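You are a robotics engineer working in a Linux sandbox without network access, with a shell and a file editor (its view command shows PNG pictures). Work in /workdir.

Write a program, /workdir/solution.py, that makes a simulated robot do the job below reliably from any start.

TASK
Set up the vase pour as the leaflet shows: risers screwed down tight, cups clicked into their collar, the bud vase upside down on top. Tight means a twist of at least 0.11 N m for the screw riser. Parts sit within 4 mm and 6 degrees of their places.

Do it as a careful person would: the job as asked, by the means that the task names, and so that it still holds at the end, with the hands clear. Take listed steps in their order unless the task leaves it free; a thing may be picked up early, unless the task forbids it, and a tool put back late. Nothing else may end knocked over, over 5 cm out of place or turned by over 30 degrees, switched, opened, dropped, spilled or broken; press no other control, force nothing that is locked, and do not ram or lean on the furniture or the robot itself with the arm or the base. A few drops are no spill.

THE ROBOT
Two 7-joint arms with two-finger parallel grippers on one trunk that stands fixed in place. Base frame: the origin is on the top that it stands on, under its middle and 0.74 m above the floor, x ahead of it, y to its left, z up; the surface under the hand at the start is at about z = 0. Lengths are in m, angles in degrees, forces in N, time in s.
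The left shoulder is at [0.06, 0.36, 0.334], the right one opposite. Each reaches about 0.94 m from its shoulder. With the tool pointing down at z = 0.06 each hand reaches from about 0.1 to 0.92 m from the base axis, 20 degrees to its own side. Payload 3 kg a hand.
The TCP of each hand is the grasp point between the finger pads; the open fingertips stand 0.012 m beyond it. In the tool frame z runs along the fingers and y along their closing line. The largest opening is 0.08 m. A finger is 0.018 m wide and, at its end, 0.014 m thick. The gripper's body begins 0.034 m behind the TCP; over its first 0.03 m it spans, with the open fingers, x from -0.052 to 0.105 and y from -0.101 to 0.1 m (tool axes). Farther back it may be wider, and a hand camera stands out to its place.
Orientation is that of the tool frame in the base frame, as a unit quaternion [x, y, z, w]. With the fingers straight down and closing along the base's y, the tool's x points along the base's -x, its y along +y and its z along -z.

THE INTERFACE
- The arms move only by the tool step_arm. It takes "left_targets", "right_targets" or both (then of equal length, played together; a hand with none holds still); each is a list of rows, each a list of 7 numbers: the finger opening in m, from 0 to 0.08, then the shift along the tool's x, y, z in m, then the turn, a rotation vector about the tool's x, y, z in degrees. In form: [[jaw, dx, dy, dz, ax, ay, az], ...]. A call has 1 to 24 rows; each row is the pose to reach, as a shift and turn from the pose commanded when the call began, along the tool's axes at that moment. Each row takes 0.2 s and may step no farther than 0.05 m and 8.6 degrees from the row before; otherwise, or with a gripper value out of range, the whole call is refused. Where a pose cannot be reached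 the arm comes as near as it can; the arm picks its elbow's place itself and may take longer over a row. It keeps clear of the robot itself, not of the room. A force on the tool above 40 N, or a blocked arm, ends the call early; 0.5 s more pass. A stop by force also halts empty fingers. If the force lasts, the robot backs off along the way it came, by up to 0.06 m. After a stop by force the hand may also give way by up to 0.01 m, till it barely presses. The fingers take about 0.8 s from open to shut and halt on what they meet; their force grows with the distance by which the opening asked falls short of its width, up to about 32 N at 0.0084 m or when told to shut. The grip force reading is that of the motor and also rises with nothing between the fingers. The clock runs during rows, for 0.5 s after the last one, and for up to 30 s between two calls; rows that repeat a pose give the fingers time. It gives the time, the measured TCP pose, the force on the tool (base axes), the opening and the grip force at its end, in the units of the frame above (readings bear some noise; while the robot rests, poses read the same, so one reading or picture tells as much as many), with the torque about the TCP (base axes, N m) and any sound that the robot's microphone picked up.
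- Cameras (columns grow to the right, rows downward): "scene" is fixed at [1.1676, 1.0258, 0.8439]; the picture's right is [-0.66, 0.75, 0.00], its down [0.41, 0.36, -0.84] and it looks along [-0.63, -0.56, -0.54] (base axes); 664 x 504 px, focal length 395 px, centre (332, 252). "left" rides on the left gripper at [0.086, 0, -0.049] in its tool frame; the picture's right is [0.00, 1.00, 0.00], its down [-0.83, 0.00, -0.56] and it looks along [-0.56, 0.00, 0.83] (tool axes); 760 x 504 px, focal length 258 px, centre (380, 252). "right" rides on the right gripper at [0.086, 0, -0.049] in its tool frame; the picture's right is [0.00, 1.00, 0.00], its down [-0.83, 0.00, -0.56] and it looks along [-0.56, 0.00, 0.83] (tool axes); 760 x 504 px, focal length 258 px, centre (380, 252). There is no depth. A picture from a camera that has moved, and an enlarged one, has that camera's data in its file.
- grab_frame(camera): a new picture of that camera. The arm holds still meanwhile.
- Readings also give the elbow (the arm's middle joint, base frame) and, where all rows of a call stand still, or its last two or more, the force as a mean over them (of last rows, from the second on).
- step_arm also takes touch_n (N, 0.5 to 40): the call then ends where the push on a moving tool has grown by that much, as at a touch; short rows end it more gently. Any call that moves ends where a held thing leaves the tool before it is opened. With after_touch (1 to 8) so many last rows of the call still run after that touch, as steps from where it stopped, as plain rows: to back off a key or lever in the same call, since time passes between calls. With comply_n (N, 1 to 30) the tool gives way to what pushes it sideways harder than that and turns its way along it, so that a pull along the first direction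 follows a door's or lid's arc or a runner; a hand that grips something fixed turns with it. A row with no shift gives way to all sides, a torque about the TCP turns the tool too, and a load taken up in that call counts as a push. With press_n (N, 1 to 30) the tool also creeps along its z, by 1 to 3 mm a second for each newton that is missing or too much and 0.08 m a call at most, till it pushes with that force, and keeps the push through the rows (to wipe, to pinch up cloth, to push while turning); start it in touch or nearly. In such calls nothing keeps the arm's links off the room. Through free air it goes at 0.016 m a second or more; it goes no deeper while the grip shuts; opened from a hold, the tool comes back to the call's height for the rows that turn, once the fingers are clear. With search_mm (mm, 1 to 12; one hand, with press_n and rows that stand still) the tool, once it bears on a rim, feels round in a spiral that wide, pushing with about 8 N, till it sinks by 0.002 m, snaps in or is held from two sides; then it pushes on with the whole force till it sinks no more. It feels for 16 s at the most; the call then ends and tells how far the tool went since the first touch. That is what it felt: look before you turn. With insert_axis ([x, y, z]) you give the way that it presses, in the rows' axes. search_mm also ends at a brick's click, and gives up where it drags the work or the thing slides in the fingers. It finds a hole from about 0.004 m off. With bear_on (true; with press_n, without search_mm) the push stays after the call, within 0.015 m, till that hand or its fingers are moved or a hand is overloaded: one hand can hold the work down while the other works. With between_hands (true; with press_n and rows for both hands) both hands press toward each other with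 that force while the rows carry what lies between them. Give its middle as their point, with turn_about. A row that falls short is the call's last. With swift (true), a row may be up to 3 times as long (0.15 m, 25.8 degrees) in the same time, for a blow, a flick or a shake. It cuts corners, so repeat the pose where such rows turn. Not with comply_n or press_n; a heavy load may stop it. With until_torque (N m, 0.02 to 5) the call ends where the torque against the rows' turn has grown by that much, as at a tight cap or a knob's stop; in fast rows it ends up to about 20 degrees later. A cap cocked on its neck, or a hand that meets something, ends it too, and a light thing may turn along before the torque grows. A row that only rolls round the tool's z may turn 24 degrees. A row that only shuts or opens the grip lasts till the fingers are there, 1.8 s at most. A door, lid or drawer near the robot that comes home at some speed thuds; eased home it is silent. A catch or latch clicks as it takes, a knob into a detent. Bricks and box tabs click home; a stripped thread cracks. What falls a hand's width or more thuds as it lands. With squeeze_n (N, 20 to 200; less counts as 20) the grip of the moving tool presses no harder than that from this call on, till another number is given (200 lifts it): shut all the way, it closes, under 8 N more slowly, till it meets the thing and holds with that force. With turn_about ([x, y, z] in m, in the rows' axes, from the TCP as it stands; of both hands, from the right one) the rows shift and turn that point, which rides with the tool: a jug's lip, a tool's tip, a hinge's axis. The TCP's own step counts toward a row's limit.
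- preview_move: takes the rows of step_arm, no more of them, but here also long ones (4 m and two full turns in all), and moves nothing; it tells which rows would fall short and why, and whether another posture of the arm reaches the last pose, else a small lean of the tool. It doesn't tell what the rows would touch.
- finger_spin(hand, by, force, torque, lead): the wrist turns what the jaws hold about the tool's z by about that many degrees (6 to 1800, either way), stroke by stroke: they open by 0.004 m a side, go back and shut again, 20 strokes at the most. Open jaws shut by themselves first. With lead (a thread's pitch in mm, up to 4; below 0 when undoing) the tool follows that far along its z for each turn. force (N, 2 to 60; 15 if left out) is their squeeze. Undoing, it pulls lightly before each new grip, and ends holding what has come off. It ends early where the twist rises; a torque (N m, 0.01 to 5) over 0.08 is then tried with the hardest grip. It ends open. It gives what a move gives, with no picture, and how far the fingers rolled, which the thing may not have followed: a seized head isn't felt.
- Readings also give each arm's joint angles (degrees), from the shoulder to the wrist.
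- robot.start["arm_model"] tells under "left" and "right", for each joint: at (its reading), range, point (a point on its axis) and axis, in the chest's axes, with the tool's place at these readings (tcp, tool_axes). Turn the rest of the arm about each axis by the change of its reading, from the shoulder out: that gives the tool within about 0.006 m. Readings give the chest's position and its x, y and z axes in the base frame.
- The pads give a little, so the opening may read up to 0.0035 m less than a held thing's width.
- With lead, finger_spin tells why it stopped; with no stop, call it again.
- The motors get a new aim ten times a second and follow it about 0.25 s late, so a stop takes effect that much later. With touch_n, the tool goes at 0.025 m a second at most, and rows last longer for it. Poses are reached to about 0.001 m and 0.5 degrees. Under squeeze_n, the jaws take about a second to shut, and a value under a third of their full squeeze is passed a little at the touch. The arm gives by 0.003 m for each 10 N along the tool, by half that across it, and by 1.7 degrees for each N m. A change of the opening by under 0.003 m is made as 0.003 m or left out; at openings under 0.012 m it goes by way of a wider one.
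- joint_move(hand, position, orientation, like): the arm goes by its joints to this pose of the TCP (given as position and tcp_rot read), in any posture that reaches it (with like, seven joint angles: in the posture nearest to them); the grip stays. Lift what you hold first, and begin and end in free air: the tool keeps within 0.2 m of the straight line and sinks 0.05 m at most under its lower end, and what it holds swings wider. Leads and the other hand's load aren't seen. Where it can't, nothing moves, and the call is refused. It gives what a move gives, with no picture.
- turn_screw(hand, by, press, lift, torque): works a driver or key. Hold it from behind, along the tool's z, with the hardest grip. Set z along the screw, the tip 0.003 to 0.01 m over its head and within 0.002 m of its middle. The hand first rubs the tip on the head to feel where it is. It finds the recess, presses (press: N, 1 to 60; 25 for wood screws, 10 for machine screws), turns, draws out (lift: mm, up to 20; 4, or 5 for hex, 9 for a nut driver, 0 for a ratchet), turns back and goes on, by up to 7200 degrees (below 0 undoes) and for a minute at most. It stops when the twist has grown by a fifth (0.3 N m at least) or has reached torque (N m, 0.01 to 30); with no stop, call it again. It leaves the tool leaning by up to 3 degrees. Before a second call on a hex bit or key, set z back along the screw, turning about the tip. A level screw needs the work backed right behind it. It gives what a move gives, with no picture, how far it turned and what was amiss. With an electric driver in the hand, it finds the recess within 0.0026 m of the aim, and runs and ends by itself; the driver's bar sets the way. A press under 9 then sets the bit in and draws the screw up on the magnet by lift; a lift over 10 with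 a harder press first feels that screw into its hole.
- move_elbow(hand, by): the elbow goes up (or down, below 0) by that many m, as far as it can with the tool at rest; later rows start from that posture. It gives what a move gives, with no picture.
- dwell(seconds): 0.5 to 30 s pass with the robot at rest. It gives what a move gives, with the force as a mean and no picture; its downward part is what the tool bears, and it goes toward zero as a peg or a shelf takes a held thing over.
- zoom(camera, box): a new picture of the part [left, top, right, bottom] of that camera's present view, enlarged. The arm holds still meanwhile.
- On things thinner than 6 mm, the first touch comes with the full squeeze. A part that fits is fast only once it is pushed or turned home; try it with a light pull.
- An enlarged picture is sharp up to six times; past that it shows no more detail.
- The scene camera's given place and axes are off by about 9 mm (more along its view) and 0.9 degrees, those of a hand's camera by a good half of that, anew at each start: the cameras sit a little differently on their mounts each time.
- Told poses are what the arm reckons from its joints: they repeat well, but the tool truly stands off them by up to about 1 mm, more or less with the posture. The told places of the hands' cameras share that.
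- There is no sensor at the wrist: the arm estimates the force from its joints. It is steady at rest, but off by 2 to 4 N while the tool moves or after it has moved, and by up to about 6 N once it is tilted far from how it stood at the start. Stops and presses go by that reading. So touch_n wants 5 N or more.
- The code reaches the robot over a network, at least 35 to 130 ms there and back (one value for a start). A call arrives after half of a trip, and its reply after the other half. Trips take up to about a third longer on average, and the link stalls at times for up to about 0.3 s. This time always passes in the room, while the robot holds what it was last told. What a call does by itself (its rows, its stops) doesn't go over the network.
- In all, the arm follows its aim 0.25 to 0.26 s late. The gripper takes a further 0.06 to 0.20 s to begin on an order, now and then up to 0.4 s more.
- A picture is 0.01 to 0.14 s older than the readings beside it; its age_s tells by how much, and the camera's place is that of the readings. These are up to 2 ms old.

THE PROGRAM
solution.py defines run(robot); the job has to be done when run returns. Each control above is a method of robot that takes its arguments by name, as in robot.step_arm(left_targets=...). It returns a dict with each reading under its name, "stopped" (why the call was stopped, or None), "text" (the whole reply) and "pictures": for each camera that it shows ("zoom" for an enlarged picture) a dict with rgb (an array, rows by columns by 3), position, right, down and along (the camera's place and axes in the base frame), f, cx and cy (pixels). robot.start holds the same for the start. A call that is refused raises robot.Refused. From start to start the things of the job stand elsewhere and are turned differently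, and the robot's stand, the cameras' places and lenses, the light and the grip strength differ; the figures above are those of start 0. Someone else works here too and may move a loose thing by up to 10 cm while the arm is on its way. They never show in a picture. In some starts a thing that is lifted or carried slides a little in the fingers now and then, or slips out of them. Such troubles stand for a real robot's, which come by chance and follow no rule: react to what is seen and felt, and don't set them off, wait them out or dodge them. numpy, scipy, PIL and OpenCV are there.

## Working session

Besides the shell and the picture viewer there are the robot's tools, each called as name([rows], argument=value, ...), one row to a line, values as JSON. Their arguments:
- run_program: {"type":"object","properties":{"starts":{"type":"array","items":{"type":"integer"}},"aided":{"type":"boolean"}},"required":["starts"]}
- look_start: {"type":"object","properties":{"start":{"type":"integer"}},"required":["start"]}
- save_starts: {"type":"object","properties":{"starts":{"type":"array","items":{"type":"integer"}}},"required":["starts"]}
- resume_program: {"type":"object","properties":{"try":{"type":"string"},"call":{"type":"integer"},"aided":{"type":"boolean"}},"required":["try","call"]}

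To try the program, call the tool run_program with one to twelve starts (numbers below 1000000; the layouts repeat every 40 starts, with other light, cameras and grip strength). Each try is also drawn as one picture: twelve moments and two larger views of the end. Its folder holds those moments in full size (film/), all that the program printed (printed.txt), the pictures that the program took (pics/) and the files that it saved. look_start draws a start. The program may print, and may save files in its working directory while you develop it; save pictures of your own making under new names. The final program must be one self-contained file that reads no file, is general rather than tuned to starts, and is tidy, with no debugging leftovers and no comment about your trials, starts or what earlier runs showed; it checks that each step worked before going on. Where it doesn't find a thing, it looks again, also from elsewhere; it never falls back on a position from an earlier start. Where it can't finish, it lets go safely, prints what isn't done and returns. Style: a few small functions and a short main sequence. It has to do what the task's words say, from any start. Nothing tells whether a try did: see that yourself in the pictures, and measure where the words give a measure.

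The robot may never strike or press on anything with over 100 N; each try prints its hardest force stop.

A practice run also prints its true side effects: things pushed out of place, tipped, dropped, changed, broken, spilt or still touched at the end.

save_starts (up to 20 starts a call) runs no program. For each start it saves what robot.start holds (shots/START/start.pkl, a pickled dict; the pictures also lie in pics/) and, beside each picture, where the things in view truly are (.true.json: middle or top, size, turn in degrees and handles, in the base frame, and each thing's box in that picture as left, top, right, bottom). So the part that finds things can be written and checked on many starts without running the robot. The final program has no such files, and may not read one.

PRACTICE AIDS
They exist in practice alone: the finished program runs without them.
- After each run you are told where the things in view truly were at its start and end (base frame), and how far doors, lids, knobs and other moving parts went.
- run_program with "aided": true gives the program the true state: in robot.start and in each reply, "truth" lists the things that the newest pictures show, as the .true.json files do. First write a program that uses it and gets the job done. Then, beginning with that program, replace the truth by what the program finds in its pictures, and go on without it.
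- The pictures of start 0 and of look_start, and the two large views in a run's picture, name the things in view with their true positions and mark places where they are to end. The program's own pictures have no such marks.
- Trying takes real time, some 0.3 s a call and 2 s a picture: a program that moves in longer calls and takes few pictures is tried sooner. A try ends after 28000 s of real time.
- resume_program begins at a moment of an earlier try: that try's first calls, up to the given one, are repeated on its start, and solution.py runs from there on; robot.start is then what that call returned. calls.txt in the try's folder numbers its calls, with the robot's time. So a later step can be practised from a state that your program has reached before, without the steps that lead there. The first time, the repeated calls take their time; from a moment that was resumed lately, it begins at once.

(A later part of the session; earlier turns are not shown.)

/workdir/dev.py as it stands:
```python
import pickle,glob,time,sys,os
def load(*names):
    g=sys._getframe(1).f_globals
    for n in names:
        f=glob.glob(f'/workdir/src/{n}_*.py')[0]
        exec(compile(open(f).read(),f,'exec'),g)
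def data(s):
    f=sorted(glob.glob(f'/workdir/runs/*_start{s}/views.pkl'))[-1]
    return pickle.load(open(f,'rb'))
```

```bash
cd /workdir; cat src/j_canvas.py src/k_job.py
```

```text
# ---------------------------------------------------------------- carrying the canvas between both hands

CORNER_PLAY, CLAMP_FORCE = 0.012, 10
CANVAS_BALLS = beads(floor_grid((-0.092, 0.093), (-0.069, 0.07), 0, 0.023).reshape(-1, 3), 0.0085)
# Ways to hold the corners, the safest first: the leans of the fingers, and how far their tips reach below the lower edge.
CRADLES = [((10, 15, 5), 0.011), ((15, 10, 20, 5, 25), 0.008), ((15, 5, 25, 35), -0.004)]


def corner_grips(corner, leans, below):
    """Tool poses in the canvas's frame with the open fingers astride a corner, each with its cost."""
    edge = CANVAS.half * (corner - Z) - unit(corner) * OPEN / 2
    return [(pose(edge, downward(bearing(corner), lean)) @ pose((-0.009, 0, below - FINGERTIP), turn(Z, spin)), rank)
            for rank, lean in enumerate(leans) for spin in (0, 180)]


def eased(grip, play=CORNER_PLAY):
    """A corner grip with the fingers drawn away from the canvas by play."""
    return shifted(grip, play * unit(grip[:3, 3] * (X + Y)))


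def corner_plans(arm, canvas, grips, path, without):
    """Cost, grip, first posture and body of the ways in which an arm can keep one of the grips along a path."""
    balls, plans = hand_balls(OPEN), []
    for grip, cost in grips:
        ends = np.vstack([path[[0, -1]] @ T for T in (grip, eased(grip))])
        if arm.scene.risk(carried(balls, ends), without).max() < np.inf:
            for posture in arm.chain.postures(canvas.T @ grip):
                postures = arm.chain.follow(posture, path @ grip)
                if postures is not None and arm.scene.gaps(arm_balls(arm.chain, postures, balls), without).min() > 0:
                    body = arm_balls(arm.chain, postures[::3], PALM[::3])
                    plans.append((cost + arm.chain.strain(postures).max() + arm.scene.whims(1)[0], grip, posture, body))
    return plans


def best_carry(arms, canvas, place, cradle, without):
    """The goal, the carrying height and each arm's plan that keep the arms farthest from trouble, or None."""
    for height in (0.09, 0.115, 0.145):
        options = []
        for (goal, _), (a, b) in product(like_frames(CANVAS, place), product((-1, 1), repeat=2)):
            corner, path = a * X + b * Y, np.array([canvas.T, *arch(canvas.T, goal, height, 0.02, 5)])
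            if (canvas.T[:3, :3] @ corner)[1] < 0 and arms[0].scene.gaps(carried(CANVAS_BALLS, path[3:-2]), without).min() > 0.008:
                for right, left in product(*(corner_plans(arm, canvas, corner_grips(side * corner, *cradle), path, without)
                                             for arm, side in zip(arms, (1, -1)))):
                    gap = gap_between(right[3], left[3]).min()
                    if gap > 0.01:
                        options.append((right[0] + left[0] + 0.04 / gap, goal, height, (right, left)))
        if options:
            return min(options, key=lambda option: option[0])[1:]


def plan_carry(arms, canvas, place):
    """The goal, the carrying height, and each arm's grip and posture; clearing the way goes before a less safe hold."""
    scene = arms[0].scene
    for rank, cradle in enumerate(CRADLES):
        if best := best_carry(arms, canvas, place, cradle, [canvas]):
            return *best[:2], [plan[1:3] for plan in best[2]]
        if scene.setbacks < 3 + 2 * rank and (best := best_carry(arms, canvas, place, cradle, scene.loose)):
            raise Blocked("no room to carry the canvas", [plan[3][..., :3] for plan in best[2]])
    raise Blocked("no way to carry the canvas", canvas.middle)


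def draw_together(arms, by):
    """Moves each hand toward the other one; gives the force with which they then push on what is between them."""
    span, steps = unit((arms[1].T - arms[0].T)[:3, 3]), np.linspace(0, by, 2 + int(abs(by) / 0.002))
    move_together(arms, [[shifted(arm.T, side * step * span) for step in steps] for arm, side in zip(arms, (1, -1))])
    reply = arms[0].call("dwell", seconds=0.5)
    arms[1].read(reply)
    return np.subtract(reply["left_force"], reply["right_force"]) @ span / 2


def clamp(arms, canvas, holds):
    """Presses two opposite corners between the hands; gives each hand's aim in the canvas's frame."""
    for arm in arms:
        arm.park()
    for arm, (grip, posture) in zip(arms[::-1], holds[::-1]):
        arm.set_jaw(OPEN)
        arm.approach(canvas.T @ eased(grip), posture, BACK_OFF * Z)
    if any(vacated(canvas, arm.look()) for arm in arms):
        raise Trouble("the canvas has moved")
    for arm, (grip, _) in zip(arms, holds):
        arm.move(canvas.T @ eased(grip), touch_n=8)
    idle = draw_together(arms, CORNER_PLAY - 0.004)
    for play in np.arange(0.002, -0.015, -0.002):
        if draw_together(arms, 0.002) > idle + CLAMP_FORCE:
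            return [eased(grip, play) for grip, _ in holds]
    raise Trouble("the hands did not meet the canvas")


def held_canvas(arms, grips):
    """The canvas's pose as the hands that clamp it give it."""
    frames = [arm.T @ inverse(grip) for arm, grip in zip(arms, grips)]
    have, want = (arms[1].T - arms[0].T)[:3, 3], frames[0][:3, :3] @ (grips[1] - grips[0])[:3, 3]
    return pose((frames[0] + frames[1])[:3, 3] / 2, turn(Z, bearing(have) - bearing(want)) @ frames[0][:3, :3])


def carry(arms, grips, goal, height=0.0, step=0.012, **options):
    """Takes the clamped canvas to goal by way of height; tells whether nothing stopped it."""
    now = held_canvas(arms, grips)
    poses = np.array([now, *arch(now, goal, height, step, 3)])
    return move_together(arms, [poses @ grip for grip in grips], **options)


def let_down(arms, grips, level):
    """Lowers the canvas till it bears, at most to level."""
    for _ in range(8):
        now = held_canvas(arms, grips)
        if carry(arms, grips, shifted(now, Z * (level - now[2, 3])), step=0.002, touch_n=5):
            return
        if now[2, 3] - held_canvas(arms, grips)[2, 3] < 0.001:
            return


def lay_canvas(arms, canvas, place):
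    """Carries the canvas to its place and lets it down there."""
    goal, height, holds = plan_carry(arms, canvas, place)
    grips, above = clamp(arms, canvas, holds), shifted(goal, Z * 0.018)
    try:
        if not (carry(arms, grips, above, height) and carry(arms, grips, above)):
            raise Trouble("the canvas was held up on its way")
    finally:
        let_down(arms, grips, goal[2, 3] - 0.004)
        canvas.T = held_canvas(arms, grips)
        draw_together(arms, -CORNER_PLAY - 0.005)
        for arm in arms:
            arm.retreat([BACK_OFF * Z, -BACK_OFF * arm.T[:3, 2]])


# ---------------------------------------------------------------- the steps of the leaflet

# What each part sits on, the height of its middle when it is set there, and how deep it then is in or over its seat.
SEATS = {RISER: (PAN, 0.0425, 0.008), CANVAS: (PAN, 0.056, 0), LEVEL: (CANVAS, 0.0785, 0), WIDE: (CANVAS, 0.1025, 0),
         COLLAR: (WIDE, 0.1435, 0.009), SLIM: (COLLAR, 0.202, 0.011), VASE: (COLLAR, 0.214, 0.0965)}
LEVEL_OFFSET, RISER_BODY, TIGHT_TOP = -0.08, 0.036, 0.0485
THREAD_PITCH, TIGHT = 1.25, 0.25
MOST_TURNS, MOST_SETBACKS = 45, 9


def place_of(scene, kind):
    """Where the next part of a kind belongs."""
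    pan, (base, height, _) = scene.pan, SEATS[kind]
    if base is PAN:
        spot = apply(pan.T, scene.studs[scene.count(RISER)]) if kind is RISER else pan.middle
    elif base is CANVAS:
        spot = (pan.middle + scene.part(CANVAS).middle) / 2 + pan.T[:3, 0] * LEVEL_OFFSET * (kind is LEVEL)
    else:
        spot = scene.part(base).middle
    return pose(spot * (X + Y) + Z * height, pan.T[:3, :3] @ turn(Z, 90 * (kind is LEVEL)))


def in_place(scene, thing, gap, degrees, rise=0.005):
    place = place_of(scene, thing.kind)
    twist = 0 if thing.kind.round else abs(wrap(angle(thing.T[:3, 0], place[:3, 0]), 180))
    return (flat_gap(thing.middle, place[:3, 3]) < gap and abs(thing.middle[2] - place[2, 3]) < rise
            and max(angle(thing.axis, Z), twist) < degrees)


def choose(scene, kind):
    """The loose part of a kind that is nearest to done or else has most room; if none shows, its place is looked at."""
    def merit(thing):
        others = [other for other in [*scene.loose, *scene.fixed] if other is not thing]
        room = min(other.distance(thing.skin).min() for other in others)
        return in_place(scene, thing, 0.006, 15, 0.015) + (scene.pan.distance(thing.middle) < 0.03) / 2 + room + scene.whims(1)[0] / 10

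    if not any(thing.kind is kind for thing in scene.loose):
        scene.loose.append(Thing(kind, place_of(scene, kind)))
    return max((thing for thing in scene.loose if thing.kind is kind), key=merit)


def keep_free(scene, room, thing):
    """No other loose thing may reach into the room."""
    for other in scene.loose:
        if other is not thing and min(room.distance(other.skin).min(), other.distance(room.skin).min()) < 0.003:
            raise Blocked(f"the {other.kind.name} is in the way", other.middle)


def seat(arm, tool, depth):
    """Lowers the held part to its place, feeling round for the seat if it bears on a rim, and lets go there."""
    name, slack, above = arm.held.kind.name, min(0.6 * depth, 0.008) or 0.01, arm.T
    try:
        short = touch_down(arm, tool)
        if depth and short > slack:
            arm.call("step_arm", **arm.rows([arm.T] * 3), press_n=8, search_mm=4, insert_axis=(-arm.T[2, :3]).tolist())
            short = touch_down(arm, shifted(arm.T, Z * (tool - arm.T)[2, 3]))
            check_hold(arm, arm.look())
        if not -0.006 < short < slack:
            raise Trouble(f"the {name} did not find its seat")
    except Trouble:
        arm.slide(raised(arm.T, above[2, 3]), step=0.01)
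        raise
    return let_go(arm)


def bring(arms, scene, kind):
    """Takes a part to its place, turning it over on the way if need be; gives the arm and the part."""
    thing, (base, _, depth) = choose(scene, kind), SEATS[kind]
    for _ in range(4):
        arm = arm_for(arms, thing.middle)
        measure(arm, scene.pan if base is CANVAS else scene.part(base))
        if in_place(scene, locate(arm, thing), 0.004 if depth else 0.015, 8, 0.015 if kind is RISER else 0.005):
            return arm, thing
        place = place_of(scene, kind)
        keep_free(scene, Thing(kind, place), thing)
        try:
            pick(arm, thing, like_frames(kind, place), depth)
        except Blocked:
            if thing.axis[2] > 0.9:
                raise
            thing = turn_over(arm, thing)
        else:
            return arm, seat(arm, hover(arm, like_frames(kind, place), depth, scene.part(base)), depth)
    raise Trouble(f"the {kind.name} does not stay upright")


def feel_top(arm, thing, top):
    """Sets the fingertips on the face of a thing that is top above its foot; gives that face's height."""
    tool = come_over(arm, thing, top + FINGERTIP, 0.023)
    arm.move(shifted(tool, Z * 0.012))
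    if not arm.sink(shifted(tool, -Z * 0.016)):
        raise Trouble(f"the fingertips did not meet the {thing.kind.name}")
    return arm.T[2, 3] - FINGERTIP


def screw_down(arm, riser):
    """Turns a riser that sits on its stud till the twist rises, and feels that it is down on the nut."""
    keep_free(arm.scene, post(riser.middle * (X + Y) + Z * 0.068, 0.125, 0.2), riser)
    arm.move(come_over(arm, riser, END_GRIP[RISER] + 0.003, 0.052), touch_n=8)
    tight = any("twist" in (arm.call("finger_spin", hand=arm.side, by=1200, torque=TIGHT, lead=THREAD_PITCH)["stopped"] or "")
                for _ in range(4))
    arm.jaw = arm.width
    back_off(arm)
    riser.T = pose(riser.middle * (X + Y) + Z * (TIGHT_TOP - RISER_BODY + RISER.height / 2))
    top = feel_top(arm, riser, RISER_BODY)
    back_off(arm)
    if not tight or abs(top - TIGHT_TOP) > 0.0025:
        raise Trouble("the riser is not tight on its nut")


def press_home(arm, thing):
    """Pushes on the top of a part that sits in its seat, harder and harder, till it snaps in."""
    seated = SEATS[thing.kind][1] + thing.kind.height / 2
    top, snapped = feel_top(arm, thing, thing.kind.height), False
    rest = arm.T
    for _ in range(8 if top < seated + 0.004 else 0):
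        reply = arm.call("step_arm", **arm.rows([shifted(arm.T, -Z * 0.003)] * 3))
        snapped = "snap" in reply["text"]
        if snapped or reply["stopped"]:
            break
    arm.slide(shifted(arm.T, Z * 0.03), step=0.005)
    arm.move(shifted(rest, Z * BACK_OFF))
    if not snapped and top > seated:
        raise Trouble(f"the {thing.kind.name} did not click")


def centre(arm, thing, clicked=()):
    """Shifts a standing part, with the parts that are clicked to it, till it is seen upright in its place on the canvas."""
    for tries in np.arange(4) + arm.scene.setbacks // 2 + (thing.kind in (SLIM, VASE)):
        measure(arm, thing)
        target = place_of(arm.scene, WIDE if thing.kind.round else LEVEL)
        twist = 0 if thing.kind.round else wrap(bearing(target[:3, 0]) - bearing(thing.T[:3, 0]), 180)
        if thing.axis[2] < 0.99:
            break
        if flat_gap(thing.middle, target[:3, 3]) < min(0.0014 + 0.0004 * tries, 0.003) and abs(twist) < 3:
            return thing
        jaw = opening(thing.kind, np.eye(4))
        tool = come_over(arm, thing, END_GRIP[thing.kind] + 0.003, jaw)
        goal = pose(target[:3, 3] * (X + Y) + Z * tool[2, 3], turn(Z, twist) @ tool[:3, :3])
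        arm.move(tool, touch_n=8)
        close_on(arm, Thing(thing.kind, inverse(tool) @ thing.T))
        for stop in (arm.T, goal):
            arm.move(shifted(stop, Z * 0.003), step=0.003)
        touch_down(arm, goal)
        arm.set_jaw(jaw)
        for part in (thing, *clicked):
            part.T = goal @ inverse(tool) @ part.T
        back_off(arm)
    raise Trouble(f"the {thing.kind.name} does not stand in its place")


def fit_riser(arms, scene, kind):
    arm, riser = bring(arms, scene, kind)
    screw_down(arm, riser)
    return riser


def fit_canvas(arms, scene, kind):
    canvas = choose(scene, kind)
    for _ in range(4):
        measure(arm_for(arms, scene.pan.middle), scene.pan)
        measure(arm_for(arms, canvas.middle), canvas)
        if in_place(scene, canvas, 0.0035, 2.5, 0.004):
            return canvas
        keep_free(scene, Thing(kind, place_of(scene, kind)), canvas)
        lay_canvas(arms, canvas, place_of(scene, kind))
    raise Trouble("the canvas does not lie flat on the risers")


def stand(arms, scene, kind):
    return centre(*bring(arms, scene, kind))


def click_on(arms, scene, kind):
    arm, thing = bring(arms, scene, kind)
    press_home(arm, thing)
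    thing.T = place_of(scene, kind)
    return centre(arm, thing, [part for part in scene.built if part.kind in (WIDE, COLLAR)])


STEPS = {RISER: fit_riser, CANVAS: fit_canvas, LEVEL: stand, WIDE: stand, COLLAR: click_on, SLIM: click_on, VASE: stand}


def left_to_do(scene):
    return [kind for kind in STEPS for _ in range(PARTS[kind] - scene.count(kind))]


def free_hands(arms, scene):
    """Puts down what is held and draws the fingers back from whatever they are near."""
    for arm in arms:
        if arm.held:
            arm.retreat([LIFT * Z])
            set_aside(arm)
        elif not arm.is_clear(arm.q[None], hand_balls(OPEN), 0.015):
            arm.set_jaw(max(arm.jaw, min(OPEN, arm.width + 0.015)))
            back_off(arm)


def do_next(arms, scene, trouble):
    """Sorts out the last trouble, if any, and builds in the next part."""
    if isinstance(trouble, Blocked) and not any(arm.held for arm in arms):
        make_room(arms, scene, trouble.room)
    elif trouble or not scene.pan:
        free_hands(arms, scene)
        survey(arms, scene)
    kind = left_to_do(scene)[0]
    part = STEPS[kind](arms, scene, kind)
    scene.loose.remove(part)
    scene.built.append(part)


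def run(robot):
    scene, trouble = Scene(), None
    arms = [Arm(robot, side, scene) for side in ("right", "left")]
    arms[0].other, arms[1].other = arms[::-1]
    for _ in range(MOST_TURNS):
        if left_to_do(scene) and scene.setbacks < MOST_SETBACKS:
            try:
                do_next(arms, scene, trouble)
                trouble, scene.setbacks = None, 0
            except Exception as latest:  # Whatever it was, the next turn frees the hands and looks again.
                trouble, scene.setbacks = latest, scene.setbacks + 1
                print("Setback:", trouble)
    with suppress(Trouble):
        free_hands(arms, scene)
        for arm in arms:
            arm.park()
    if left_to_do(scene):
        print("Not done:", ", ".join(kind.name for kind in left_to_do(scene)))
```

```bash
cd /workdir; cat src/a_geom.py src/c_shape.py src/h_survey.py
```

```text
"""Builds the pouring rig of the leaflet: risers, canvas, level, wide cup, collar, slim cup, vase."""
from contextlib import suppress
from dataclasses import dataclass, replace
from functools import cached_property
from itertools import product

import cv2
import numpy as np
from scipy.optimize import least_squares
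from scipy.spatial.transform import Rotation

X, Y, Z = np.eye(3)
OPEN = 0.08
ANY_MOTION = np.eye(6)
FLAT_MOTION, LEVEL_MOTION = ANY_MOTION[[0, 1, 5]], ANY_MOTION[[0, 1, 2, 5]]


class Trouble(Exception):
    """A step did not work out."""


class Refusal(Trouble):
    """The robot would not take a call."""


class Blocked(Trouble):
    """Something is in the room that a hand needs; that room is given by the points in it."""

    def __init__(self, text, room):
        super().__init__(text)
        self.room = np.reshape(room, (-1, 3))


# ---------------------------------------------------------------- geometry

def unit(v):
    v = np.asarray(v, float)
    return v / (np.linalg.norm(v, axis=-1, keepdims=True) + 1e-12)


def turn(axis, degrees):
    return Rotation.from_rotvec(unit(axis) * np.radians(degrees)).as_matrix()


def heading(degrees):
    return turn(Z, degrees) @ X


def bearing(v):
    return np.degrees(np.arctan2(v[1], v[0]))


def angle(a, b):
    return np.degrees(np.arccos(np.clip(unit(a) @ unit(b), -1, 1)))


def flat_gap(a, b):
    return np.linalg.norm((a - b)[:2])


def wrap(degrees, period=360):
    return (degrees + period / 2) % period - period / 2


def axes(z, x=None):
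    """A rotation whose z axis is z and whose x axis is as near to x as can be."""
    z = unit(z)
    x = np.eye(3)[np.argmin(np.abs(z))] if x is None else x
    x = unit(x - z * (x @ z))
    return np.column_stack([x, np.cross(z, x), z])


def pose(p=(0, 0, 0), rot=np.eye(3)):
    T = np.eye(4)
    T[:3, :3], T[:3, 3] = rot, p
    return T


FLIP = pose(rot=turn(X, 180))


def shifted(T, by):
    return pose(T[:3, 3] + by, T[:3, :3])


def apply(T, points):
    return np.asarray(points) @ T[:3, :3].T + T[:3, 3]


def inverse(T):
    return pose(-T[:3, :3].T @ T[:3, 3], T[:3, :3].T)


def nudge(v):
    """The small motion given by three shifts and a rotation vector."""
    return pose(v[:3], Rotation.from_rotvec(v[3:6]).as_matrix())


def downward(yaw, pitch=0):
    """Fingers down; at yaw 0 the camera looks ahead, and pitch swings it back."""
    return turn(Z, yaw) @ turn(Y, pitch) @ np.diag([-1.0, 1.0, -1.0])


def raised(T, level):
    return shifted(T, Z * max(level - T[2, 3], 0))


def line(A, B, step, degrees):
    """Evenly spaced poses from A (left out) to B."""
    shift = B[:3, 3] - A[:3, 3]
    spin = Rotation.from_matrix(A[:3, :3].T @ B[:3, :3]).as_rotvec()
    n = max(1, int(np.ceil(max(np.linalg.norm(shift) / step, np.degrees(np.linalg.norm(spin)) / degrees))))
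    return [pose(A[:3, 3] + shift * t, A[:3, :3] @ Rotation.from_rotvec(spin * t).as_matrix())
            for t in np.arange(1, n + 1) / n]


def arch(A, B, level, step, degrees):
    """Poses from A (left out) up to level, across and down to B."""
    stops = [A, raised(A, level), raised(B, level), B]
    return np.array([T for a, b in zip(stops, stops[1:]) if np.any(a != b) for T in line(a, b, step, degrees)] or [B])


# ---------------------------------------------------------------- shapes

CORNERS = np.array([[x, y, z] for x in (-1, 1) for y in (-1, 1) for z in (-1, 1)], float)


def lathed(*profile):
    """The sections of a round thing, from (height, radius) pairs in mm."""
    return np.array([[z, 0, 0, r, 0] for z, r in profile]) / 1000


def slab(length, width, height, radius=0, top=None, lean=0):
    """The sections of a boxy thing, in mm; top is its length and width up there, lean the top's shift along y."""
    return np.array([[z, x / 2 - radius, y / 2 - radius, radius, shift]
                     for z, (x, y), shift in ((0, (length, width), 0), (height, top or (length, width), lean))]) / 1000


class Kind:
    """A shape as a stack of tapering pieces along z, with its origin at half height."""

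    def __init__(self, name, paint, sections):
        self.name, self.paint, self.height, self.round = name, paint, sections[-1, 0], not sections[0, 1]
        sections = sections - [self.height / 2, 0, 0, 0, 0]
        self.pieces = [(low, high) for low, high in zip(sections, sections[1:]) if high[0] > low[0]]
        around = np.array([heading(a) for a in np.arange(11.25, 360, 22.5)])
        square = np.clip(around * 1.7, -1, 1)
        self.skin = np.vstack([square * [x, y, 0] + r * around + [0, shift, z] for low, high in self.pieces
                               for z, x, y, r, shift in np.linspace(low, high, 2 + int((high[0] - low[0]) / 0.02))])
        self.reach = np.linalg.norm(self.skin, axis=1).max()
        self.half = np.abs(sections[:, [1, 2, 0]]).max(0) + sections[:, 3].max() * (X + Y)

    def distance(self, p):
        """Signed distance of points, given in the thing's own frame, from its surface."""
        best = np.inf
        for low, high in self.pieces:
            share = np.clip((p[..., 2] - low[0]) / (high[0] - low[0]), 0, 1)
            x, y, r, shift = (low[k] + share * (high[k] - low[k]) if high[k] != low[k] else low[k] for k in (1, 2, 3, 4))
            side = corner_distance(np.abs(p[..., 0]) - x, np.abs(p[..., 1] - shift) - y) - r
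            best = np.minimum(best, corner_distance(side, np.maximum(low[0] - p[..., 2], p[..., 2] - high[0])))
        return best


def corner_distance(a, b):
    return np.sqrt(np.maximum(a, 0) ** 2 + np.maximum(b, 0) ** 2) + np.minimum(np.maximum(a, b), 0)


@dataclass(eq=False)
class Thing:
    kind: Kind
    T: np.ndarray

    @property
    def middle(self):
        return self.T[:3, 3]

    @property
    def axis(self):
        return self.T[:3, 2]

    @property
    def skin(self):
        return apply(self.T, self.kind.skin)

    def distance(self, points):
        return self.kind.distance(apply(inverse(self.T), points))


def cuboid(middle, size, frame=np.eye(4)):
    """A plain obstacle, given in m."""
    return Thing(Kind("obstacle", None, slab(*np.multiply(size, 1000))), frame @ pose(middle))


def post(foot, radius, height, frame=np.eye(4)):
    kind = Kind("obstacle", None, lathed((0, radius * 1000), (height * 1000, radius * 1000)))
    return Thing(kind, frame @ pose(foot + Z * height / 2))


# Each part is described the way up in which it is built in.
RISER = Kind("riser", "red", lathed((0, 17.9), (35, 17.9), (35, 5.8), (45, 4.5)))
SLIM = Kind("slim cup", "red", lathed((0, 15.7), (4, 14.7), (115, 18.4)))
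WIDE = Kind("wide cup", "red", lathed((0, 35), (2, 35), (2, 33.2), (66, 21.8), (75, 21.6)))
COLLAR = Kind("collar", "green", lathed((0, 27.5), (14, 27.5), (14, 20.3), (25, 20.3)))
VASE = Kind("vase", "blue", lathed((0, 28.8), (34, 24.2), (104, 25.2)))
LEVEL = Kind("level", "level", slab(97, 15.6, 27))
CANVAS = Kind("canvas", "white", slab(150, 100, 17, top=(202, 151.5)))  # Only its top face shows white.
PAN = Kind("pan", "grey", slab(234, 179, 20, 17, top=(273, 218)))
BOARD = Kind("board", "board", slab(290, 220, 9))
LEAFLET = Kind("leaflet", "grey", slab(423, 193, 265, top=(423, 10), lean=-52))
STUDS = np.array([[x, y, 0] for x in (-0.0635, 0.0635) for y in (-0.038, 0.038)])
STUD_TIP, FINGERTIP = 0.028, 0.012


def finger_boxes(jaw):
    """Middles and half sizes of the boxes that hold the fingers, in the tool frame."""
    links = [(0.007, 0.003, 0.007, 0.009), (0.012, -0.012, 0.007, 0.007), (0.017, -0.022, 0.008, 0.006),
             (0.019, -0.034, 0.009, 0.008)]
    return [(np.array([0, side * (jaw / 2 + y), z]), np.array([0.0095, dy, dz]))
            for side in (-1, 1) for y, z, dy, dz in links]


# ---------------------------------------------------------------- looking over the desk

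# Eye, yaw and pitch of the right hand's views; the left hand takes their mirror images.
CROSSING_VIEWS = [((0.56, 0.01, 0.3), 200, 30), ((0.51, 0.09, 0.29), 110, 52), ((0.44, -0.17, 0.3), 60, 0),
                  ((0.52, 0, 0.3), -40, 30), ((0.48, -0.05, 0.36), 0, 25)]
SURVEY_VIEWS = [((0.42, -0.2, 0.4), 0, 22), ((0.62, -0.14, 0.37), 20, 28), ((0.62, -0.44, 0.37), 0, 28),
                ((0.42, -0.44, 0.39), 0, 22)]
STANDPOINTS = [(0, 0, 0), (-0.06, 0.07, 0.05), (0.07, 0.03, -0.03)]
PARTS = {CANVAS: 1, WIDE: 1, VASE: 1, SLIM: 1, RISER: 4, COLLAR: 1, LEVEL: 1}
TEAL_STAIN = np.array([-0.063, 0.013, -0.004])


def tour(arms, side, stations, shift=(0, 0, 0)):
    arm = arms[side]
    arm.other.park()
    return arm.look_from([eye_pose(arm.mirror * np.add(eye, shift), arm.mirror[1] * yaw, pitch)
                          for eye, yaw, pitch in stations])


def first_look(arms, shift):
    """Calibrates both hand cameras; gives each one's survey views, and the crossing views of both."""
    sides, crossing = [], []
    for side, arm in enumerate(arms):
        close, wide = tour(arms, side, CROSSING_VIEWS, shift), tour(arms, side, SURVEY_VIEWS, shift)
        arm.fix, arm.gain = calibrate(close + wide)
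        sides.append([replace(view, fix=arm.fix, gain=arm.gain) for view in wide])
        crossing += [replace(view, fix=arm.fix, gain=arm.gain) for view in close]
    return sides, crossing


def find_pan(views):
    """The pan, with its x axis pointing away from the teal stain, as in the leaflet."""
    for pan in search(PAN, 1, views):
        stain = TEAL_STAIN + floor_grid((-0.012, 0.012), (-0.012, 0.012), 0, 0.002)
        return Thing(PAN, max((pan.T, pan.T @ pose(rot=turn(Z, 180))),
                              key=lambda T: occupied(views, "teal", apply(T, stain)).sum()))
    raise Trouble("the pan is not in sight")


def blobs(mask, grid, least):
    """The flat coordinates of the cells of each connected patch that has least cells or more."""
    count, labels = cv2.connectedComponents(cv2.morphologyEx(mask.astype(np.uint8), cv2.MORPH_OPEN, np.ones((2, 2))))
    return [np.float32(grid[labels == k, :2]) for k in range(1, count) if np.sum(labels == k) >= least]


def map_room(scene, views, crossing):
    """Notes the pan, the desk's outline, the boards and all that must not be touched."""
    pan = find_pan(views)
    known = search(CANVAS, 1, views, [pan], 0.036, ANY_MOTION)
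    leaflet = search(LEAFLET, 1, views + crossing, [pan, *known], least=0.35)
    boards = search(BOARD, 2, views, least=0.2)
    grid = floor_grid((0.1, 0.95), (-0.85, 0.7), 0.002, 0.01)
    wood = blobs(occupied(views, "wood", grid) > 0.4, grid, 200)
    if not (known and leaflet and wood and len(boards) == 2):
        raise Trouble("the canvas, the leaflet or a parts board is not in sight")
    desk = cv2.convexHull(np.vstack(wood))
    (_, wall), (front, left) = desk[:, 0].min(0), desk[:, 0].max(0)
    strange = np.min([thing.distance(grid + Z * 0.02) for thing in [pan, *known, *leaflet]], 0) > 0.045
    strange &= (grid[..., 0] < front - 0.02) & (grid[..., 1] > wall + 0.02) & (grid[..., 1] < left - 0.2)
    cloth = occupied(views, "grey", grid + Z * 0.02) - occupied(views, "blue", grid + Z * 0.02) > 0.6
    heaps = blobs(cloth & strange, grid, 60)
    scene.fixed = [*leaflet, cuboid((0.5, wall - 0.035, 0.5), (1.4, 0.1, 1)),
                   cuboid((0, 0, -0.02), (0.15, 0.1, 0.049), known[0].T),
                   *(post(np.array([0.05, y, 0]), 0.11, 0.14) for y in (-0.36, 0.36)),
                   *(cuboid((0, 0, 0.085), (*size, 0.17), pose((*middle, 0), turn(Z, yaw)))
                     for middle, size, yaw in map(cv2.minAreaRect, heaps))]
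    scene.pan, scene.boards, scene.desk, scene.block = pan, boards, desk, known[0].T
    scene.studs = sorted(STUDS, key=lambda stud: -apply(pan.T, stud)[1])  # Far ones first: no riser is carried over another.


def find_parts(scene, sides):
    """Searches the desk, the pan and the canvas for the parts that are missing."""
    for kind, count in PARTS.items():
        near, far = sides[::-1] if kind in (CANVAS, WIDE, VASE) else sides
        furniture = [thing for thing in scene.fixed if kind is not CANVAS or thing.kind is LEAFLET]
        for views, ground in product((near, far), (0.036, 0.047, 0.012) if kind is CANVAS else (0.006, 0.064)):
            known = scene.built + scene.loose
            missing = count - sum(thing.kind is kind for thing in known)
            if missing > 0:
                found = search(kind, missing, views, known + furniture, ground, ANY_MOTION, doubt=scene.doubt)
                scene.loose += [thing for thing in found if scene.inland(thing.middle) > -0.03]


def recognise(scene, sides):
    """The loose things that still show where they were noted; a built part that has left its place is loose again."""
    found = []
    for thing in scene.loose + scene.built[len(STUDS):]:
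        views = sides[int(thing.middle[1] > 0.05)]
        seen, backing = refit(thing, views)
        if thing in scene.built:
            if sum(vacated(thing, view) for view in views) < 2 and (backing < 0.5 or flat_gap(seen.middle, thing.middle) < 0.008):
                continue
            scene.built.remove(thing)
        if backing > 0.5:
            found.append(seen)
    return found


def survey(arms, scene):
    """Finds the pan and all loose parts, looking again from elsewhere while one is missing."""
    for shift in np.roll(STANDPOINTS, -(scene.setbacks // 2), 0):
        try:
            if scene.pan:
                sides = [tour(arms, side, SURVEY_VIEWS, shift) for side in (0, 1)]
                follow_pan(scene, sides[0] + sides[1])
            else:
                sides, crossing = first_look(arms, shift)
                map_room(scene, sides[0] + sides[1], crossing)
        except Trouble as trouble:
            print("Looking again:", trouble)
            continue
        scene.loose = recognise(scene, sides)
        find_parts(scene, sides)
        if len(scene.built + scene.loose) == sum(PARTS.values()):
            return
    if not scene.pan:
        raise Trouble("the desk could not be made out")


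def follow_pan(scene, views):
    """Notes where the pan is now; what is built on it has gone along."""
    pan, backing = best_fit(PAN, [scene.pan.T], views, outline(views, PAN.paint), FLAT_MOTION)
    if backing < 0.5:
        pan = find_pan(views)
        if pan.T[:3, 0] @ scene.pan.T[:3, 0] < 0:
            pan.T = pan.T @ pose(rot=turn(Z, 180))
    scene.move_pan(pan.T)


def look_closely(arm, thing):
    """Close views of a thing; the things around it must be where they were."""
    views = arm.inspect(thing)
    for other in arm.scene.loose + arm.scene.built[len(STUDS):]:
        hider = thing if thing.middle[2] > other.middle[2] else None
        if np.linalg.norm(other.middle - thing.middle) < 0.2 and all(vacated(other, view, hider) for view in views):
            raise Trouble(f"the {other.kind.name} has moved")
    return views


def measure(arm, thing, doubt=None):
    """Looks closely at a thing and notes its pose, and in the same views those of the canvas and pan under it."""
    scene, views = arm.scene, look_closely(arm, thing)
    if thing is scene.pan:
        return follow_pan(scene, views)
    seen, backing = refit(thing, views, doubt)
    twins = [other for other in scene.built if other.kind is thing.kind and other is not thing]
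    if backing < 0.4 or any(twin.distance(seen.middle) < 0 for twin in twins):
        scene.loose = [other for other in scene.loose if other is not thing]
        raise Trouble(f"the {thing.kind.name} is not where it was")
    canvas = scene.part(CANVAS)
    if canvas and canvas is not thing and flat_gap(seen.middle, canvas.middle) < 0.1:
        pan, top = (fit(base, outline(views, base.kind.paint), FLAT_MOTION, (3, 2, 1.5, 1, 1)) for base in (scene.pan, canvas))
        scene.move_pan(pan.T)
        canvas.T = top.T
    thing.T = seen.T @ FLIP if thing.kind is LEVEL and lacks_vial(seen, views) else seen.T


def locate(arm, thing):
    """Measures a thing that lies about, which may be either way round and must touch the ground."""
    measure(arm, thing, arm.scene.doubt)
    drop = arm.scene.drop(thing)
    thing.T = shifted(thing.T, -Z * drop * (abs(drop) < 0.004))
    return thing
```

```bash
cd /workdir; cat src/x_dev.py; cat recon.py | head -70; cat build.py; ls runs/041_start134 | head -30; cat runs/041_start134/printed.txt
```

```text
# ---- development logging
import pickle, time, base64, traceback, builtins
LOGF = open('log.txt', 'w'); DEV = dict(truth=[], clock=0, n=0, views=[], arms=None, k=0)
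def log(*a):
    builtins.print('%d|%.0f' % (DEV['n'], DEV['clock']), *a, file=LOGF, flush=True)
def print(*a):
    log('PRINT', *a); builtins.print(*a)
TN = {'riser': 'screw riser', 'slim cup': 'slim cup', 'wide cup': 'wide cup', 'collar': 'cup collar', 'vase': 'bud vase', 'level': 'pocket level', 'canvas': 'white canvas', 'pan': 'drip pan'}
def mm(v): return '[' + ' '.join('%.1f' % (x * 1000) for x in v) + ']'
def truth_of(th):
    T = [t for t in DEV['truth'] if t['name'] == TN.get(th.kind.name)]
    return min(T, key=lambda t: np.linalg.norm(t['centre'] - th.middle)) if T else None
def versus(th):
    s = '%s %s tilt %.1f yaw %.1f' % (th.kind.name, mm(th.middle), angle(th.axis, Z), bearing(th.axis if th.kind.round else th.T[:3, 0]))
    if t := truth_of(th):
        s += ' | err %s tilt %s yaw %s' % (mm(th.middle - t['centre'] + (0.004 * Z if th.kind is PAN else 0)), t['tilt'], t['yaw'])
    return s
def wrapfn(owner, name, after):
    inner = owner[name] if isinstance(owner, dict) else getattr(owner, name)
    def outer(*a, **k):
        r = inner(*a, **k); after(r, *a, **k); return r
    owner.__setitem__(name, outer) if isinstance(owner, dict) else setattr(owner, name, outer)
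class Spy:
    def __init__(s, robot): s.robot = robot; s.start = robot.start; s.Refused = robot.Refused
    def __getattr__(s, name):
        def f(**k):
            try: r = getattr(s.robot, name)(**k)
            except s.Refused as e:
                log('  refused', name, e, k if name == 'joint_move' else ''); raise
            DEV['n'] += 1
            DEV['clock'] = r.get('clock', DEV['clock'])
            if r.get('truth') and name == 'grab_frame': DEV['truth'] = r['truth']
            if name != 'grab_frame':
                sides = [x for x in ('right', 'left') if x + '_targets' in k or k.get('hand') == x]
                extra = [l for l in r['text'].split('\n') if l and not l.startswith(('left_', 'right_', 'chest', 'clock', 'head', 'left joints', 'right joints'))]
                opt = {a: b for a, b in k.items() if a not in ('left_targets', 'right_targets', 'hand', 'position', 'orientation', 'like', 'insert_axis')}
                off = ''
                if name == 'joint_move':
                    d = np.abs(np.array(k['like']) - r[k['hand'] + '_joint angles']).max()
                    if d > 8: off = 'OFF POSTURE %s vs %s' % (np.round(k['like']), r[k['hand'] + '_joint angles'])
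                if any('leant' in l or 'blocked' in l for l in extra): off += ' JOINTS %s %s' % (r['right_joint angles'], r['left_joint angles'])
                extra = [l for l in extra if not l.startswith('stops so far')]
                log('  ', name if not off and not extra else name.replace('joint_', 'j'), opt or '', *('%s %s w%.1f F%s' % (x[0], mm(r[x + '_position']), r[x + '_width'] * 1000, r[x + '_force']) for x in sides), extra or '', off)
            return r
        return f
G = globals()
wrapfn(G, 'refit', lambda r, th, v, d=None: log('refit', versus(r[0]), 'sup %.2f' % r[1], 'moved', mm(r[0].middle - th.middle)))
wrapfn(G, 'plan_pick', lambda r, arm, th, *a: log('plan', arm.side, th.kind.name, 'tool tilt %.0f cam z %.2f pitch %.0f at %s' % (angle((r[1] @ r[0])[:3, 2], -Z), (r[1] @ r[0])[2, 0], angle(r[0][:3, 2], -Z), mm((r[1] @ r[0])[:3, 3]))))
def dump(tag, **k):
    pickle.dump(k, open('%s_%03d.pkl' % (tag, DEV['n']), 'wb'))
def raw(v): return dict(rgb=cv2.imencode('.png', v.rgb)[1], told=v.told, f=v.f, middle=v.middle, jaw=v.jaw, fix=v.fix, gain=v.gain)
def after_look(view, arm):
    if arm.held:
        DEV['arm'] = arm
        th = Thing(arm.held.kind, arm.T @ arm.held.T); t = truth_of(th)
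        view.dev = dict(view=raw(view), tool=arm.T, held=arm.held.T, kind=th.kind.name, truth=t, n=DEV['n'])
wrapfn(Arm, 'look', after_look)
_slide = slide_between
def slide_between(held, before, after):
    arm = DEV['arm']; dump('held', **after.dev, grasp=before.dev)
    S, d = _slide(held, before, after); new = Thing(held.kind, S @ held.T); s = ''
    if after.dev['truth'] and before.dev['truth']:
        a, b = (apply(inverse(v.dev['tool']), v.dev['truth']['centre']) for v in (before, after))
        s = 'TRUE slide %s off %s tilt %s' % (mm(b - a), mm(b - new.middle), after.dev['truth']['tilt'])
    log('hold', held.kind.name, 'd %.1f' % (d * 1000), mm(new.middle - held.middle), 'rot %.0f' % np.degrees(np.arcsin(S[0, 2])), s)
    return S, d
wrapfn(G, 'follow_pan', lambda r, sc, v: log('pan', versus(sc.pan)))
wrapfn(G, 'feel_top', lambda r, *a: log('top at %.1f' % (r * 1000)))
wrapfn(G, 'plan_carry', lambda r, arms, c, p: log('carry', r[1], 'turn %.0f' % wrap(bearing(r[0][:3, 0]) - bearing(c.T[:3, 0])), [(mm((c.T @ g)[:3, 3]), round(angle(g[:3, 2], -Z)), round(float(g[2, 0]), 2)) for g, _ in r[2]]))
wrapfn(G, 'lay_canvas', lambda r, arms, c, p: log('laid', versus(c), 'place', mm(p[:3, 3])))
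wrapfn(G, 'touch_down', lambda r, *a, **k: log('lowered, above goal %.1f' % (r * 1000)))
def after_survey(r, arms, sc):
    log('survey', *('\n     ' + versus(t) for t in [sc.pan, *sc.loose])); save_state(arms, sc, 's')
wrapfn(G, 'survey', after_survey)
def save_state(arms, scene, tag):
    def tt(t): return (t.kind.name, t.T, t.kind.half)
    st = dict(cam=[(a.fix, a.gain) for a in arms], pan=scene.pan.T, desk=scene.desk, **{k: [tt(t) for t in getattr(scene, k)] for k in ('fixed', 'boards', 'built', 'loose')})
    pickle.dump(st, open('state_%s_call%d.pkl' % (tag, DEV['n']), 'wb'))
def load_state(arms, scene, blob):
    st = pickle.loads(base64.b64decode(blob)); K = {k.name: k for k in (*PARTS, PAN, BOARD, LEAFLET)}
    for a, (f, g) in zip(arms, st['cam']): a.fix, a.gain = f, g; a.jaw = OPEN if a.width > 0.078 else a.width
    scene.pan, scene.desk = Thing(PAN, st['pan']), st['desk']
    for k in ('fixed', 'boards', 'built', 'loose'):
        setattr(scene, k, [Thing(K[n], T) if n in K else cuboid((0, 0, 0), 2 * h, T) for n, T, h in st[k]])
class Enough(BaseException): pass
_do_next, _run = do_next, run
def do_next(arms, scene, trouble):
    if STATE and not scene.pan: load_state(arms, scene, STATE)
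    if len(scene.built) >= LAST: raise Enough
    log('=== STEP', len(scene.built) + 1, left_to_do(scene)[0].name, 'cpu %.0f' % time.process_time())
    try: _do_next(arms, scene, trouble)
    except Trouble: raise
    except Exception:
        print('BUG', traceback.format_exc()); raise
    save_state(arms, scene, len(scene.built))
def run(robot):
    try: _run(Spy(robot))
    except Enough: pass
    except Exception:
        log(traceback.format_exc()); raise
    log('END cpu %.0f' % time.process_time())
# views.pkl, camera fixes and a state file from the pictures of a run of the final build
from pv import *
from itertools import groupby
def pic(f):
    j=json.load(open(f[:-4]+'.json')); j=j.get('camera',j) if isinstance(j.get('camera'),dict) else j
    j['rgb']=np.array(Image.open(f).convert('RGB')); return j
for d in sys.argv[1:]:
    s=int(d.split('start')[1]); groups=[(k,list(g)) for k,g in groupby(pics(d),lambda f:'left' if 'left' in f else 'right')][:2]
    out,F=[],{}
    for side,fs in groups:
        fs=fs[:9]; P=[pic(f) for f in fs]
        F[side]=calibrate([View.of(p,OPEN,np.eye(4),np.ones(3)) for p in P])
        out+=[(side,'sur' if k>=len(P)-4 else 'cal',p) for k,p in enumerate(P)]
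    pickle.dump((out,[],pickle.load(open(f'shots/{s%40}/start.pkl','rb'))),open(d+'/views.pkl','wb')); pickle.dump(F,open(f'cache/fix{s}.pkl','wb'))
    pickle.dump(dict(cam=[F['right'],F['left']]),open(d+'/state_c_call0.pkl','wb'))
    print(d,[len(g) for _,g in groups],flush=True)
# usage: build.py final | build.py [last [statefile]] [extra=..]
import sys,glob,base64,subprocess
src=''.join(open(f).read() for f in sorted(glob.glob('/workdir/src/[a-w]_*.py')))
a=[x for x in sys.argv[1:] if '=' not in x]; o=dict(x.split('=') for x in sys.argv[1:] if '=' in x)
if a[:1]!=['final']:
    last=int(a[0]) if a else 99
    state=base64.b64encode(open(a[1],'rb').read()).decode() if len(a)>1 else ''
    src+=open('/workdir/src/x_dev.py').read()+f"LAST, STATE = {last}, {state!r}\n"
    if 'extra' in o: src+=open(o['extra']).read()
open('/workdir/solution.py','w').write(src)
subprocess.run('cd /tmp; python3 /workdir/lint.py /workdir/solution.py',shell=True)
calls.txt
film
film.png
pics
printed.txt
solution.py
state_c_call0.pkl
views.pkl
Setback: the level is no longer in the fingers
Setback: no room to handle the level
Setback: no room to handle the level
Setback: no room to handle the level
Setback: the right hand was held up
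Setback: the level is not where it was
Setback: no room to handle the level
Setback: the right hand was held up
Setback: no room to handle the level
Not done: level, wide cup, collar, slim cup, vase
```

```bash
cd /workdir; cat mock.py | head -220; cat t57.py
```

```text
import sys,pickle,time,os,glob,types,traceback
m=types.ModuleType('sol'); sys.modules['sol']=m; G=m.__dict__
for f in sorted(glob.glob('/workdir/src/[a-w]_*.py')): exec(compile(open(f).read(),f,'exec'),G)
globals().update({k:v for k,v in G.items() if not k.startswith('__')})
from dev import data
KINDS={k.name:k for k in(RISER,SLIM,WIDE,COLLAR,VASE,LEVEL,CANVAS,PAN,BOARD,LEAFLET)}
NAMES={'screw riser':RISER,'slim cup':SLIM,'wide cup':WIDE,'cup collar':COLLAR,'bud vase':VASE,'pocket level':LEVEL,'white canvas':CANVAS}
def get_scene(s):
    fn=f'cache/scene{s}.pkl'
    if os.path.exists(fn): return pickle.load(open(fn,'rb'))
    out,truth,start=data(s); F=pickle.load(open(f'cache/fix{s}.pkl','rb'))
    sides=[[View.of(p,OPEN,*F[sd]) for sd,tag,p in out if sd==side and (tag=='sur' or (s<12 and tag=='cal' and False))] for side in('right','left')]
    sc=Scene()
    map_room(sc,sides[0]+sides[1],[View.of(p,OPEN,*F[sd]) for sd,tag,p in out if tag=='cal'])
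    find_parts(sc,sides); found=sc.loose
    for t in truth:
        k=NAMES.get(t['name'])
        if k and not any(f.kind is k and np.linalg.norm(f.middle-t['centre'])<0.008 for f in found):
            print(s,'from truth',t['name'],t['centre'],t['tilt'])
            if k is VASE: found=[f for f in found if f.kind is not k]
            found.append(Thing(k,pose(t['centre'],axes(turn(Z,t['yaw']-90)@turn(Y,t['tilt'])@Z*(-1 if k is VASE else 1)))))
    for f in found:
        if abs(f.axis[2])>0.99: f.T=pose(f.middle,axes(Z*f.axis[2],f.T[:3,0]))
    sc.loose=found
    pickle.dump(sc,open(fn,'wb')); return pickle.load(open(fn,'rb'))
class Refused(Exception): pass
class Robot:
    Refused=Refused
    def __init__(s,start):
        s.start=start; s.K={k:Chain(start,k) for k in('left','right')}; s.q={k:np.radians(start[k+'_joint angles']) for k in s.K}; s.w={k:0.08 for k in s.K}; s.t=0; s.n=0; s.pics=0
        s.start=dict(start,**s.reply())
    def T(s,k): return s.K[k].forward(s.q[k][None])[0][0]
    def reply(s,**kw):
        r={'stopped':None,'text':'snap','clock':s.t}
        for k in s.K:
            T=s.T(k); r.update({k+'_position':T[:3,3],k+'_tcp_rot':Rotation.from_matrix(T[:3,:3]).as_quat(),k+'_joint angles':np.degrees(s.q[k]),k+'_width':s.w[k],k+'_force':[0,0,0],k+'_mean force':[0,0,0],k+'_wrist_torque':[0,0,0]})
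        return dict(r,**kw)
    def step_arm(s,left_targets=None,right_targets=None,**kw):
        for k,rows in(('left',left_targets),('right',right_targets)):
            if rows:
                assert len(rows)<=24
                T0=s.T(k); P=[T0@pose(r[1:4],Rotation.from_rotvec(r[4:],degrees=True).as_matrix()) for r in rows]
                for A,B in zip([T0]+P,P):
                    assert np.linalg.norm((A-B)[:3,3])<=0.05 and Rotation.from_matrix(A[:3,:3].T@B[:3,:3]).magnitude()<=np.radians(8.6)
                    q,ok=s.K[k].solve(s.q[k][None],B,12); s.q[k]=q[0]
                    if not ok[0] or s.K[k].room(q[0])<0: print('   !! row not reached',k,s.K[k].room(q[0]))
                jaw=rows[-1][0]
                if jaw==0 and s.w[k]>0.062 or jaw==0 and not s.arms[k].held:
                    T=s.T(k); ys=np.arange(0.045,0,-0.0002); w=0
                    for th in s.scene.loose+s.scene.built[4:]:
                        d=th.distance(apply(T,ys[:,None,None]*Y+np.outer((-0.006,0.003,0.012),Z))).min(1)
                        if (d<0).any(): w=max(w,2*ys[(d<0).argmax()])
                    if not s.arms[k].held: s.w[k]=0.04 if left_targets and right_targets else w
                elif jaw>0: s.w[k]=jaw
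                n=len(rows)
        s.t+=0.6+0.2*n; s.n+=1; return s.reply()
    def joint_move(s,hand,position,orientation,like):
        q,ok=s.K[hand].solve(np.radians(like)[None],pose(position,Rotation.from_quat(orientation).as_matrix()),12); assert ok[0]
        s.q[hand]=q[0]; s.t+=2.2; s.n+=1; return s.reply()
    def finger_spin(s,hand,**kw):
        s.t+=165; s.w[hand]=0.055
        th=min(s.scene.loose,key=lambda t:np.linalg.norm(t.middle-s.T(hand)[:3,3])); pass
        return s.reply(text='twist',stopped='the twist at the wrist rose',**{'fingers rolled':2100})
    def dwell(s,seconds):
        s.t+=seconds; d=(s.T('left')-s.T('right'))[:3,3]; return s.reply(left_force=unit(d)*2*max(0,0.19-np.linalg.norm(d))*1200)
def trial(s,verbose=False):
    sc0=get_scene(s); _,_,start=data(s); R=Robot(start); R.arms={}
    def survey(arms,scene):
        for a in arms: R.arms[a.side]=a
        R.scene=scene
        if not scene.pan:
            scene.__dict__.update(sc0.__dict__); scene.cleared=np.zeros(3)
            scene.studs=sorted(STUDS,key=lambda stud:-apply(scene.pan.T,stud)[1]); scene.block=scene.block if scene.block is not None else next(t for t in scene.loose if t.kind.name=='canvas').T
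            for t in [*scene.loose,scene.pan,*scene.boards]: t.kind=KINDS[t.kind.name]
    G['survey']=survey
    def look(self): R.pics+=1; return None
    G['Arm'].look=look; G['vacated']=lambda *a:False; G['check_hold']=lambda *a:0; G['follow_pan']=lambda *a:None
    G['refit']=lambda th,v,d=None:(th,1); G['lacks_vial']=lambda *a:False; G['outline']=lambda *a:None; G['fit']=lambda th,*a:th
    def sink(self,goal): self.slide(shifted(goal,Z*(0.012 if self.held or self.jaw==0 else 0.016)),step=0.002); return True
    G['Arm'].sink=sink
    if 'td0' not in G: G['td0']=G['touch_down']
    G['touch_down']=lambda arm,tool,farther=0:G['td0'](arm,tool)
    G['let_down']=lambda arms,grips,level:G['carry'](arms,grips,shifted(G['held_canvas'](arms,grips),-Z*0.018))
    if 'pc0' not in G: G['pc0']=G['plan_carry']
    def pc(arms,c,p):
        t=time.time(); r=G['pc0'](arms,c,p); print('   carry',r[1],'turn %.0f'%wrap(bearing(r[0][:3,0])-bearing(c.T[:3,0])),[(np.round((c.T@g)[:2,3],2).tolist(),round(angle(g[:3,2],-Z)),'out' if g[2,0]<0 else 'in') for g,_ in r[2]],'t %.0f'%(time.time()-t)); return r
    G['plan_carry']=pc
    if 'pd0' not in G: G['pd0']=G['put_down']
    def pd(arm,goals):
        th=G['pd0'](arm,goals)
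        if verbose: print('      put',th.kind.name,th.middle.round(3),'tilt %.0f'%angle(th.axis,Z))
        return th
    G['put_down']=pd
    if 'sh0' not in G: G['sh0']=G['shove']
    def sh(arm,th):
        a=th.middle.copy(); t=time.time(); G['sh0'](arm,th); print('      shove',th.kind.name,a.round(3),th.middle.round(3),'tool',arm.T[:3,3].round(3),arm.T[:3,2].round(2),arm.T[:3,1].round(2),'t %.1f'%(time.time()-t))
    G['shove']=sh
    if verbose:
        if 'gl0' not in G: G['gl0']=G['Arm'].glide
        def gl(self,goal,exits=()):
            top=[0]; mv=self.move
            def move(T,**k): top[0]=max(top[0],T[2,3]); mv(T,**k)
            self.move=move; t=time.time(); r=G['gl0'](self,goal,exits); del self.move; print('      glide',r,'top %.3f goal %.3f tilt %.0f t %.1f'%(top[0],goal[2,3],angle(goal[:3,2],-Z),time.time()-t)); return r
        G['Arm'].glide=gl
        if 'pp0' not in G: G['pp0']=G['plan_pick']
        def pp(arm,thing,goals,depth):
            t=time.time(); r=G['pp0'](arm,thing,goals,depth); T=r[1]@r[0]
            print('   pick',arm.side,thing.kind.name,np.round(thing.middle,3),'tilt %.0f'%angle(thing.axis,Z),'tool tilt %.0f'%angle(T[:3,2],-Z),'cam z %.2f'%T[2,0],'pitch %.0f'%angle(r[0][:3,2],-Z),'t %.1f'%(time.time()-t)); return r
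        G['plan_pick']=pp
    t=time.time(); G['run'](R); print(s,'sim %.0f s, calls %d, pics %d, cpu %.0f'%(R.t,R.n,R.pics,time.time()-t),'built',len(R.scene.built),flush=True)
if __name__=='__main__':
    for s in [a for a in sys.argv[1:] if a!='-v']:
        try: trial(int(s),'-v' in sys.argv)
        except Exception: traceback.print_exc()
import mock,sys,copy
from mock import *
rng=np.random.default_rng(int(sys.argv[1])); get0=mock.get_scene
ORDER=[RISER]*4+[CANVAS,LEVEL,WIDE,COLLAR,SLIM,VASE]
def tweak(s,kind,up):
    sc=get0(s)
    for t in [*sc.loose,sc.pan,*sc.boards]: t.kind=KINDS[t.kind.name]
    n=ORDER.index(kind)+3*(kind is RISER)
    for k in ORDER[:n]:
        th=next(t for t in sc.loose if t.kind is k); th.T=place_of(sc,k)
        if k is RISER: th.T[2,3]=0.035
        sc.loose.remove(th); sc.built.append(th)
    th=next(t for t in sc.loose if t.kind is kind)
    for _ in range(500):
        side=rng.integers(4); gap=rng.uniform(0.001,0.015); yaw=bearing(sc.pan.T[:3,0])+90*side
        a=yaw+90+rng.uniform(-8,8)+180*rng.integers(2)
        rot=turn(Z,a)@(turn(X,90*up) if kind is LEVEL else turn(Y,90*up))
        th.T=settled(Thing(kind,pose((0,0,0),rot)))
        p=sc.pan.middle*(X+Y)+heading(yaw+90)*rng.uniform(-0.07,0.07)+heading(yaw)*0.2
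        th.T=rested(kind,th.T[:3,:3],p)
        while min(o.distance(th.skin).min() for o in sc.obstacles() if o.kind in [q.kind for q in PAN_PIECES]+[CANVAS] and o not in sc.loose)>gap: th.T=shifted(th.T,-heading(yaw)*0.001)
        if sc.inland(th.middle)>0.04 and min(o.distance(th.skin).min() for o in sc.obstacles() if o is not th)>0: break
    else: return None
    print('==',s,kind.name,'up',up,'gap %.0f'%(gap*1000),th.middle.round(3),'pan',sc.pan.middle[:2].round(2),flush=True)
    G['left_to_do']=lambda scene:ORDER[len(scene.built):n+1]
    return sc
for i in range(int(sys.argv[2])):
    s=int(rng.choice([*range(12),*range(20,32)])); kind,up=[(SLIM,1),(LEVEL,0),(LEVEL,1),(VASE,1),(RISER,1),(WIDE,1),(COLLAR,0)][i%7]
    sc=tweak(s,kind,up)
    if sc:
        mock.get_scene=lambda s:sc
        try: mock.trial(s)
        except Exception: traceback.print_exc(limit=-2)
```

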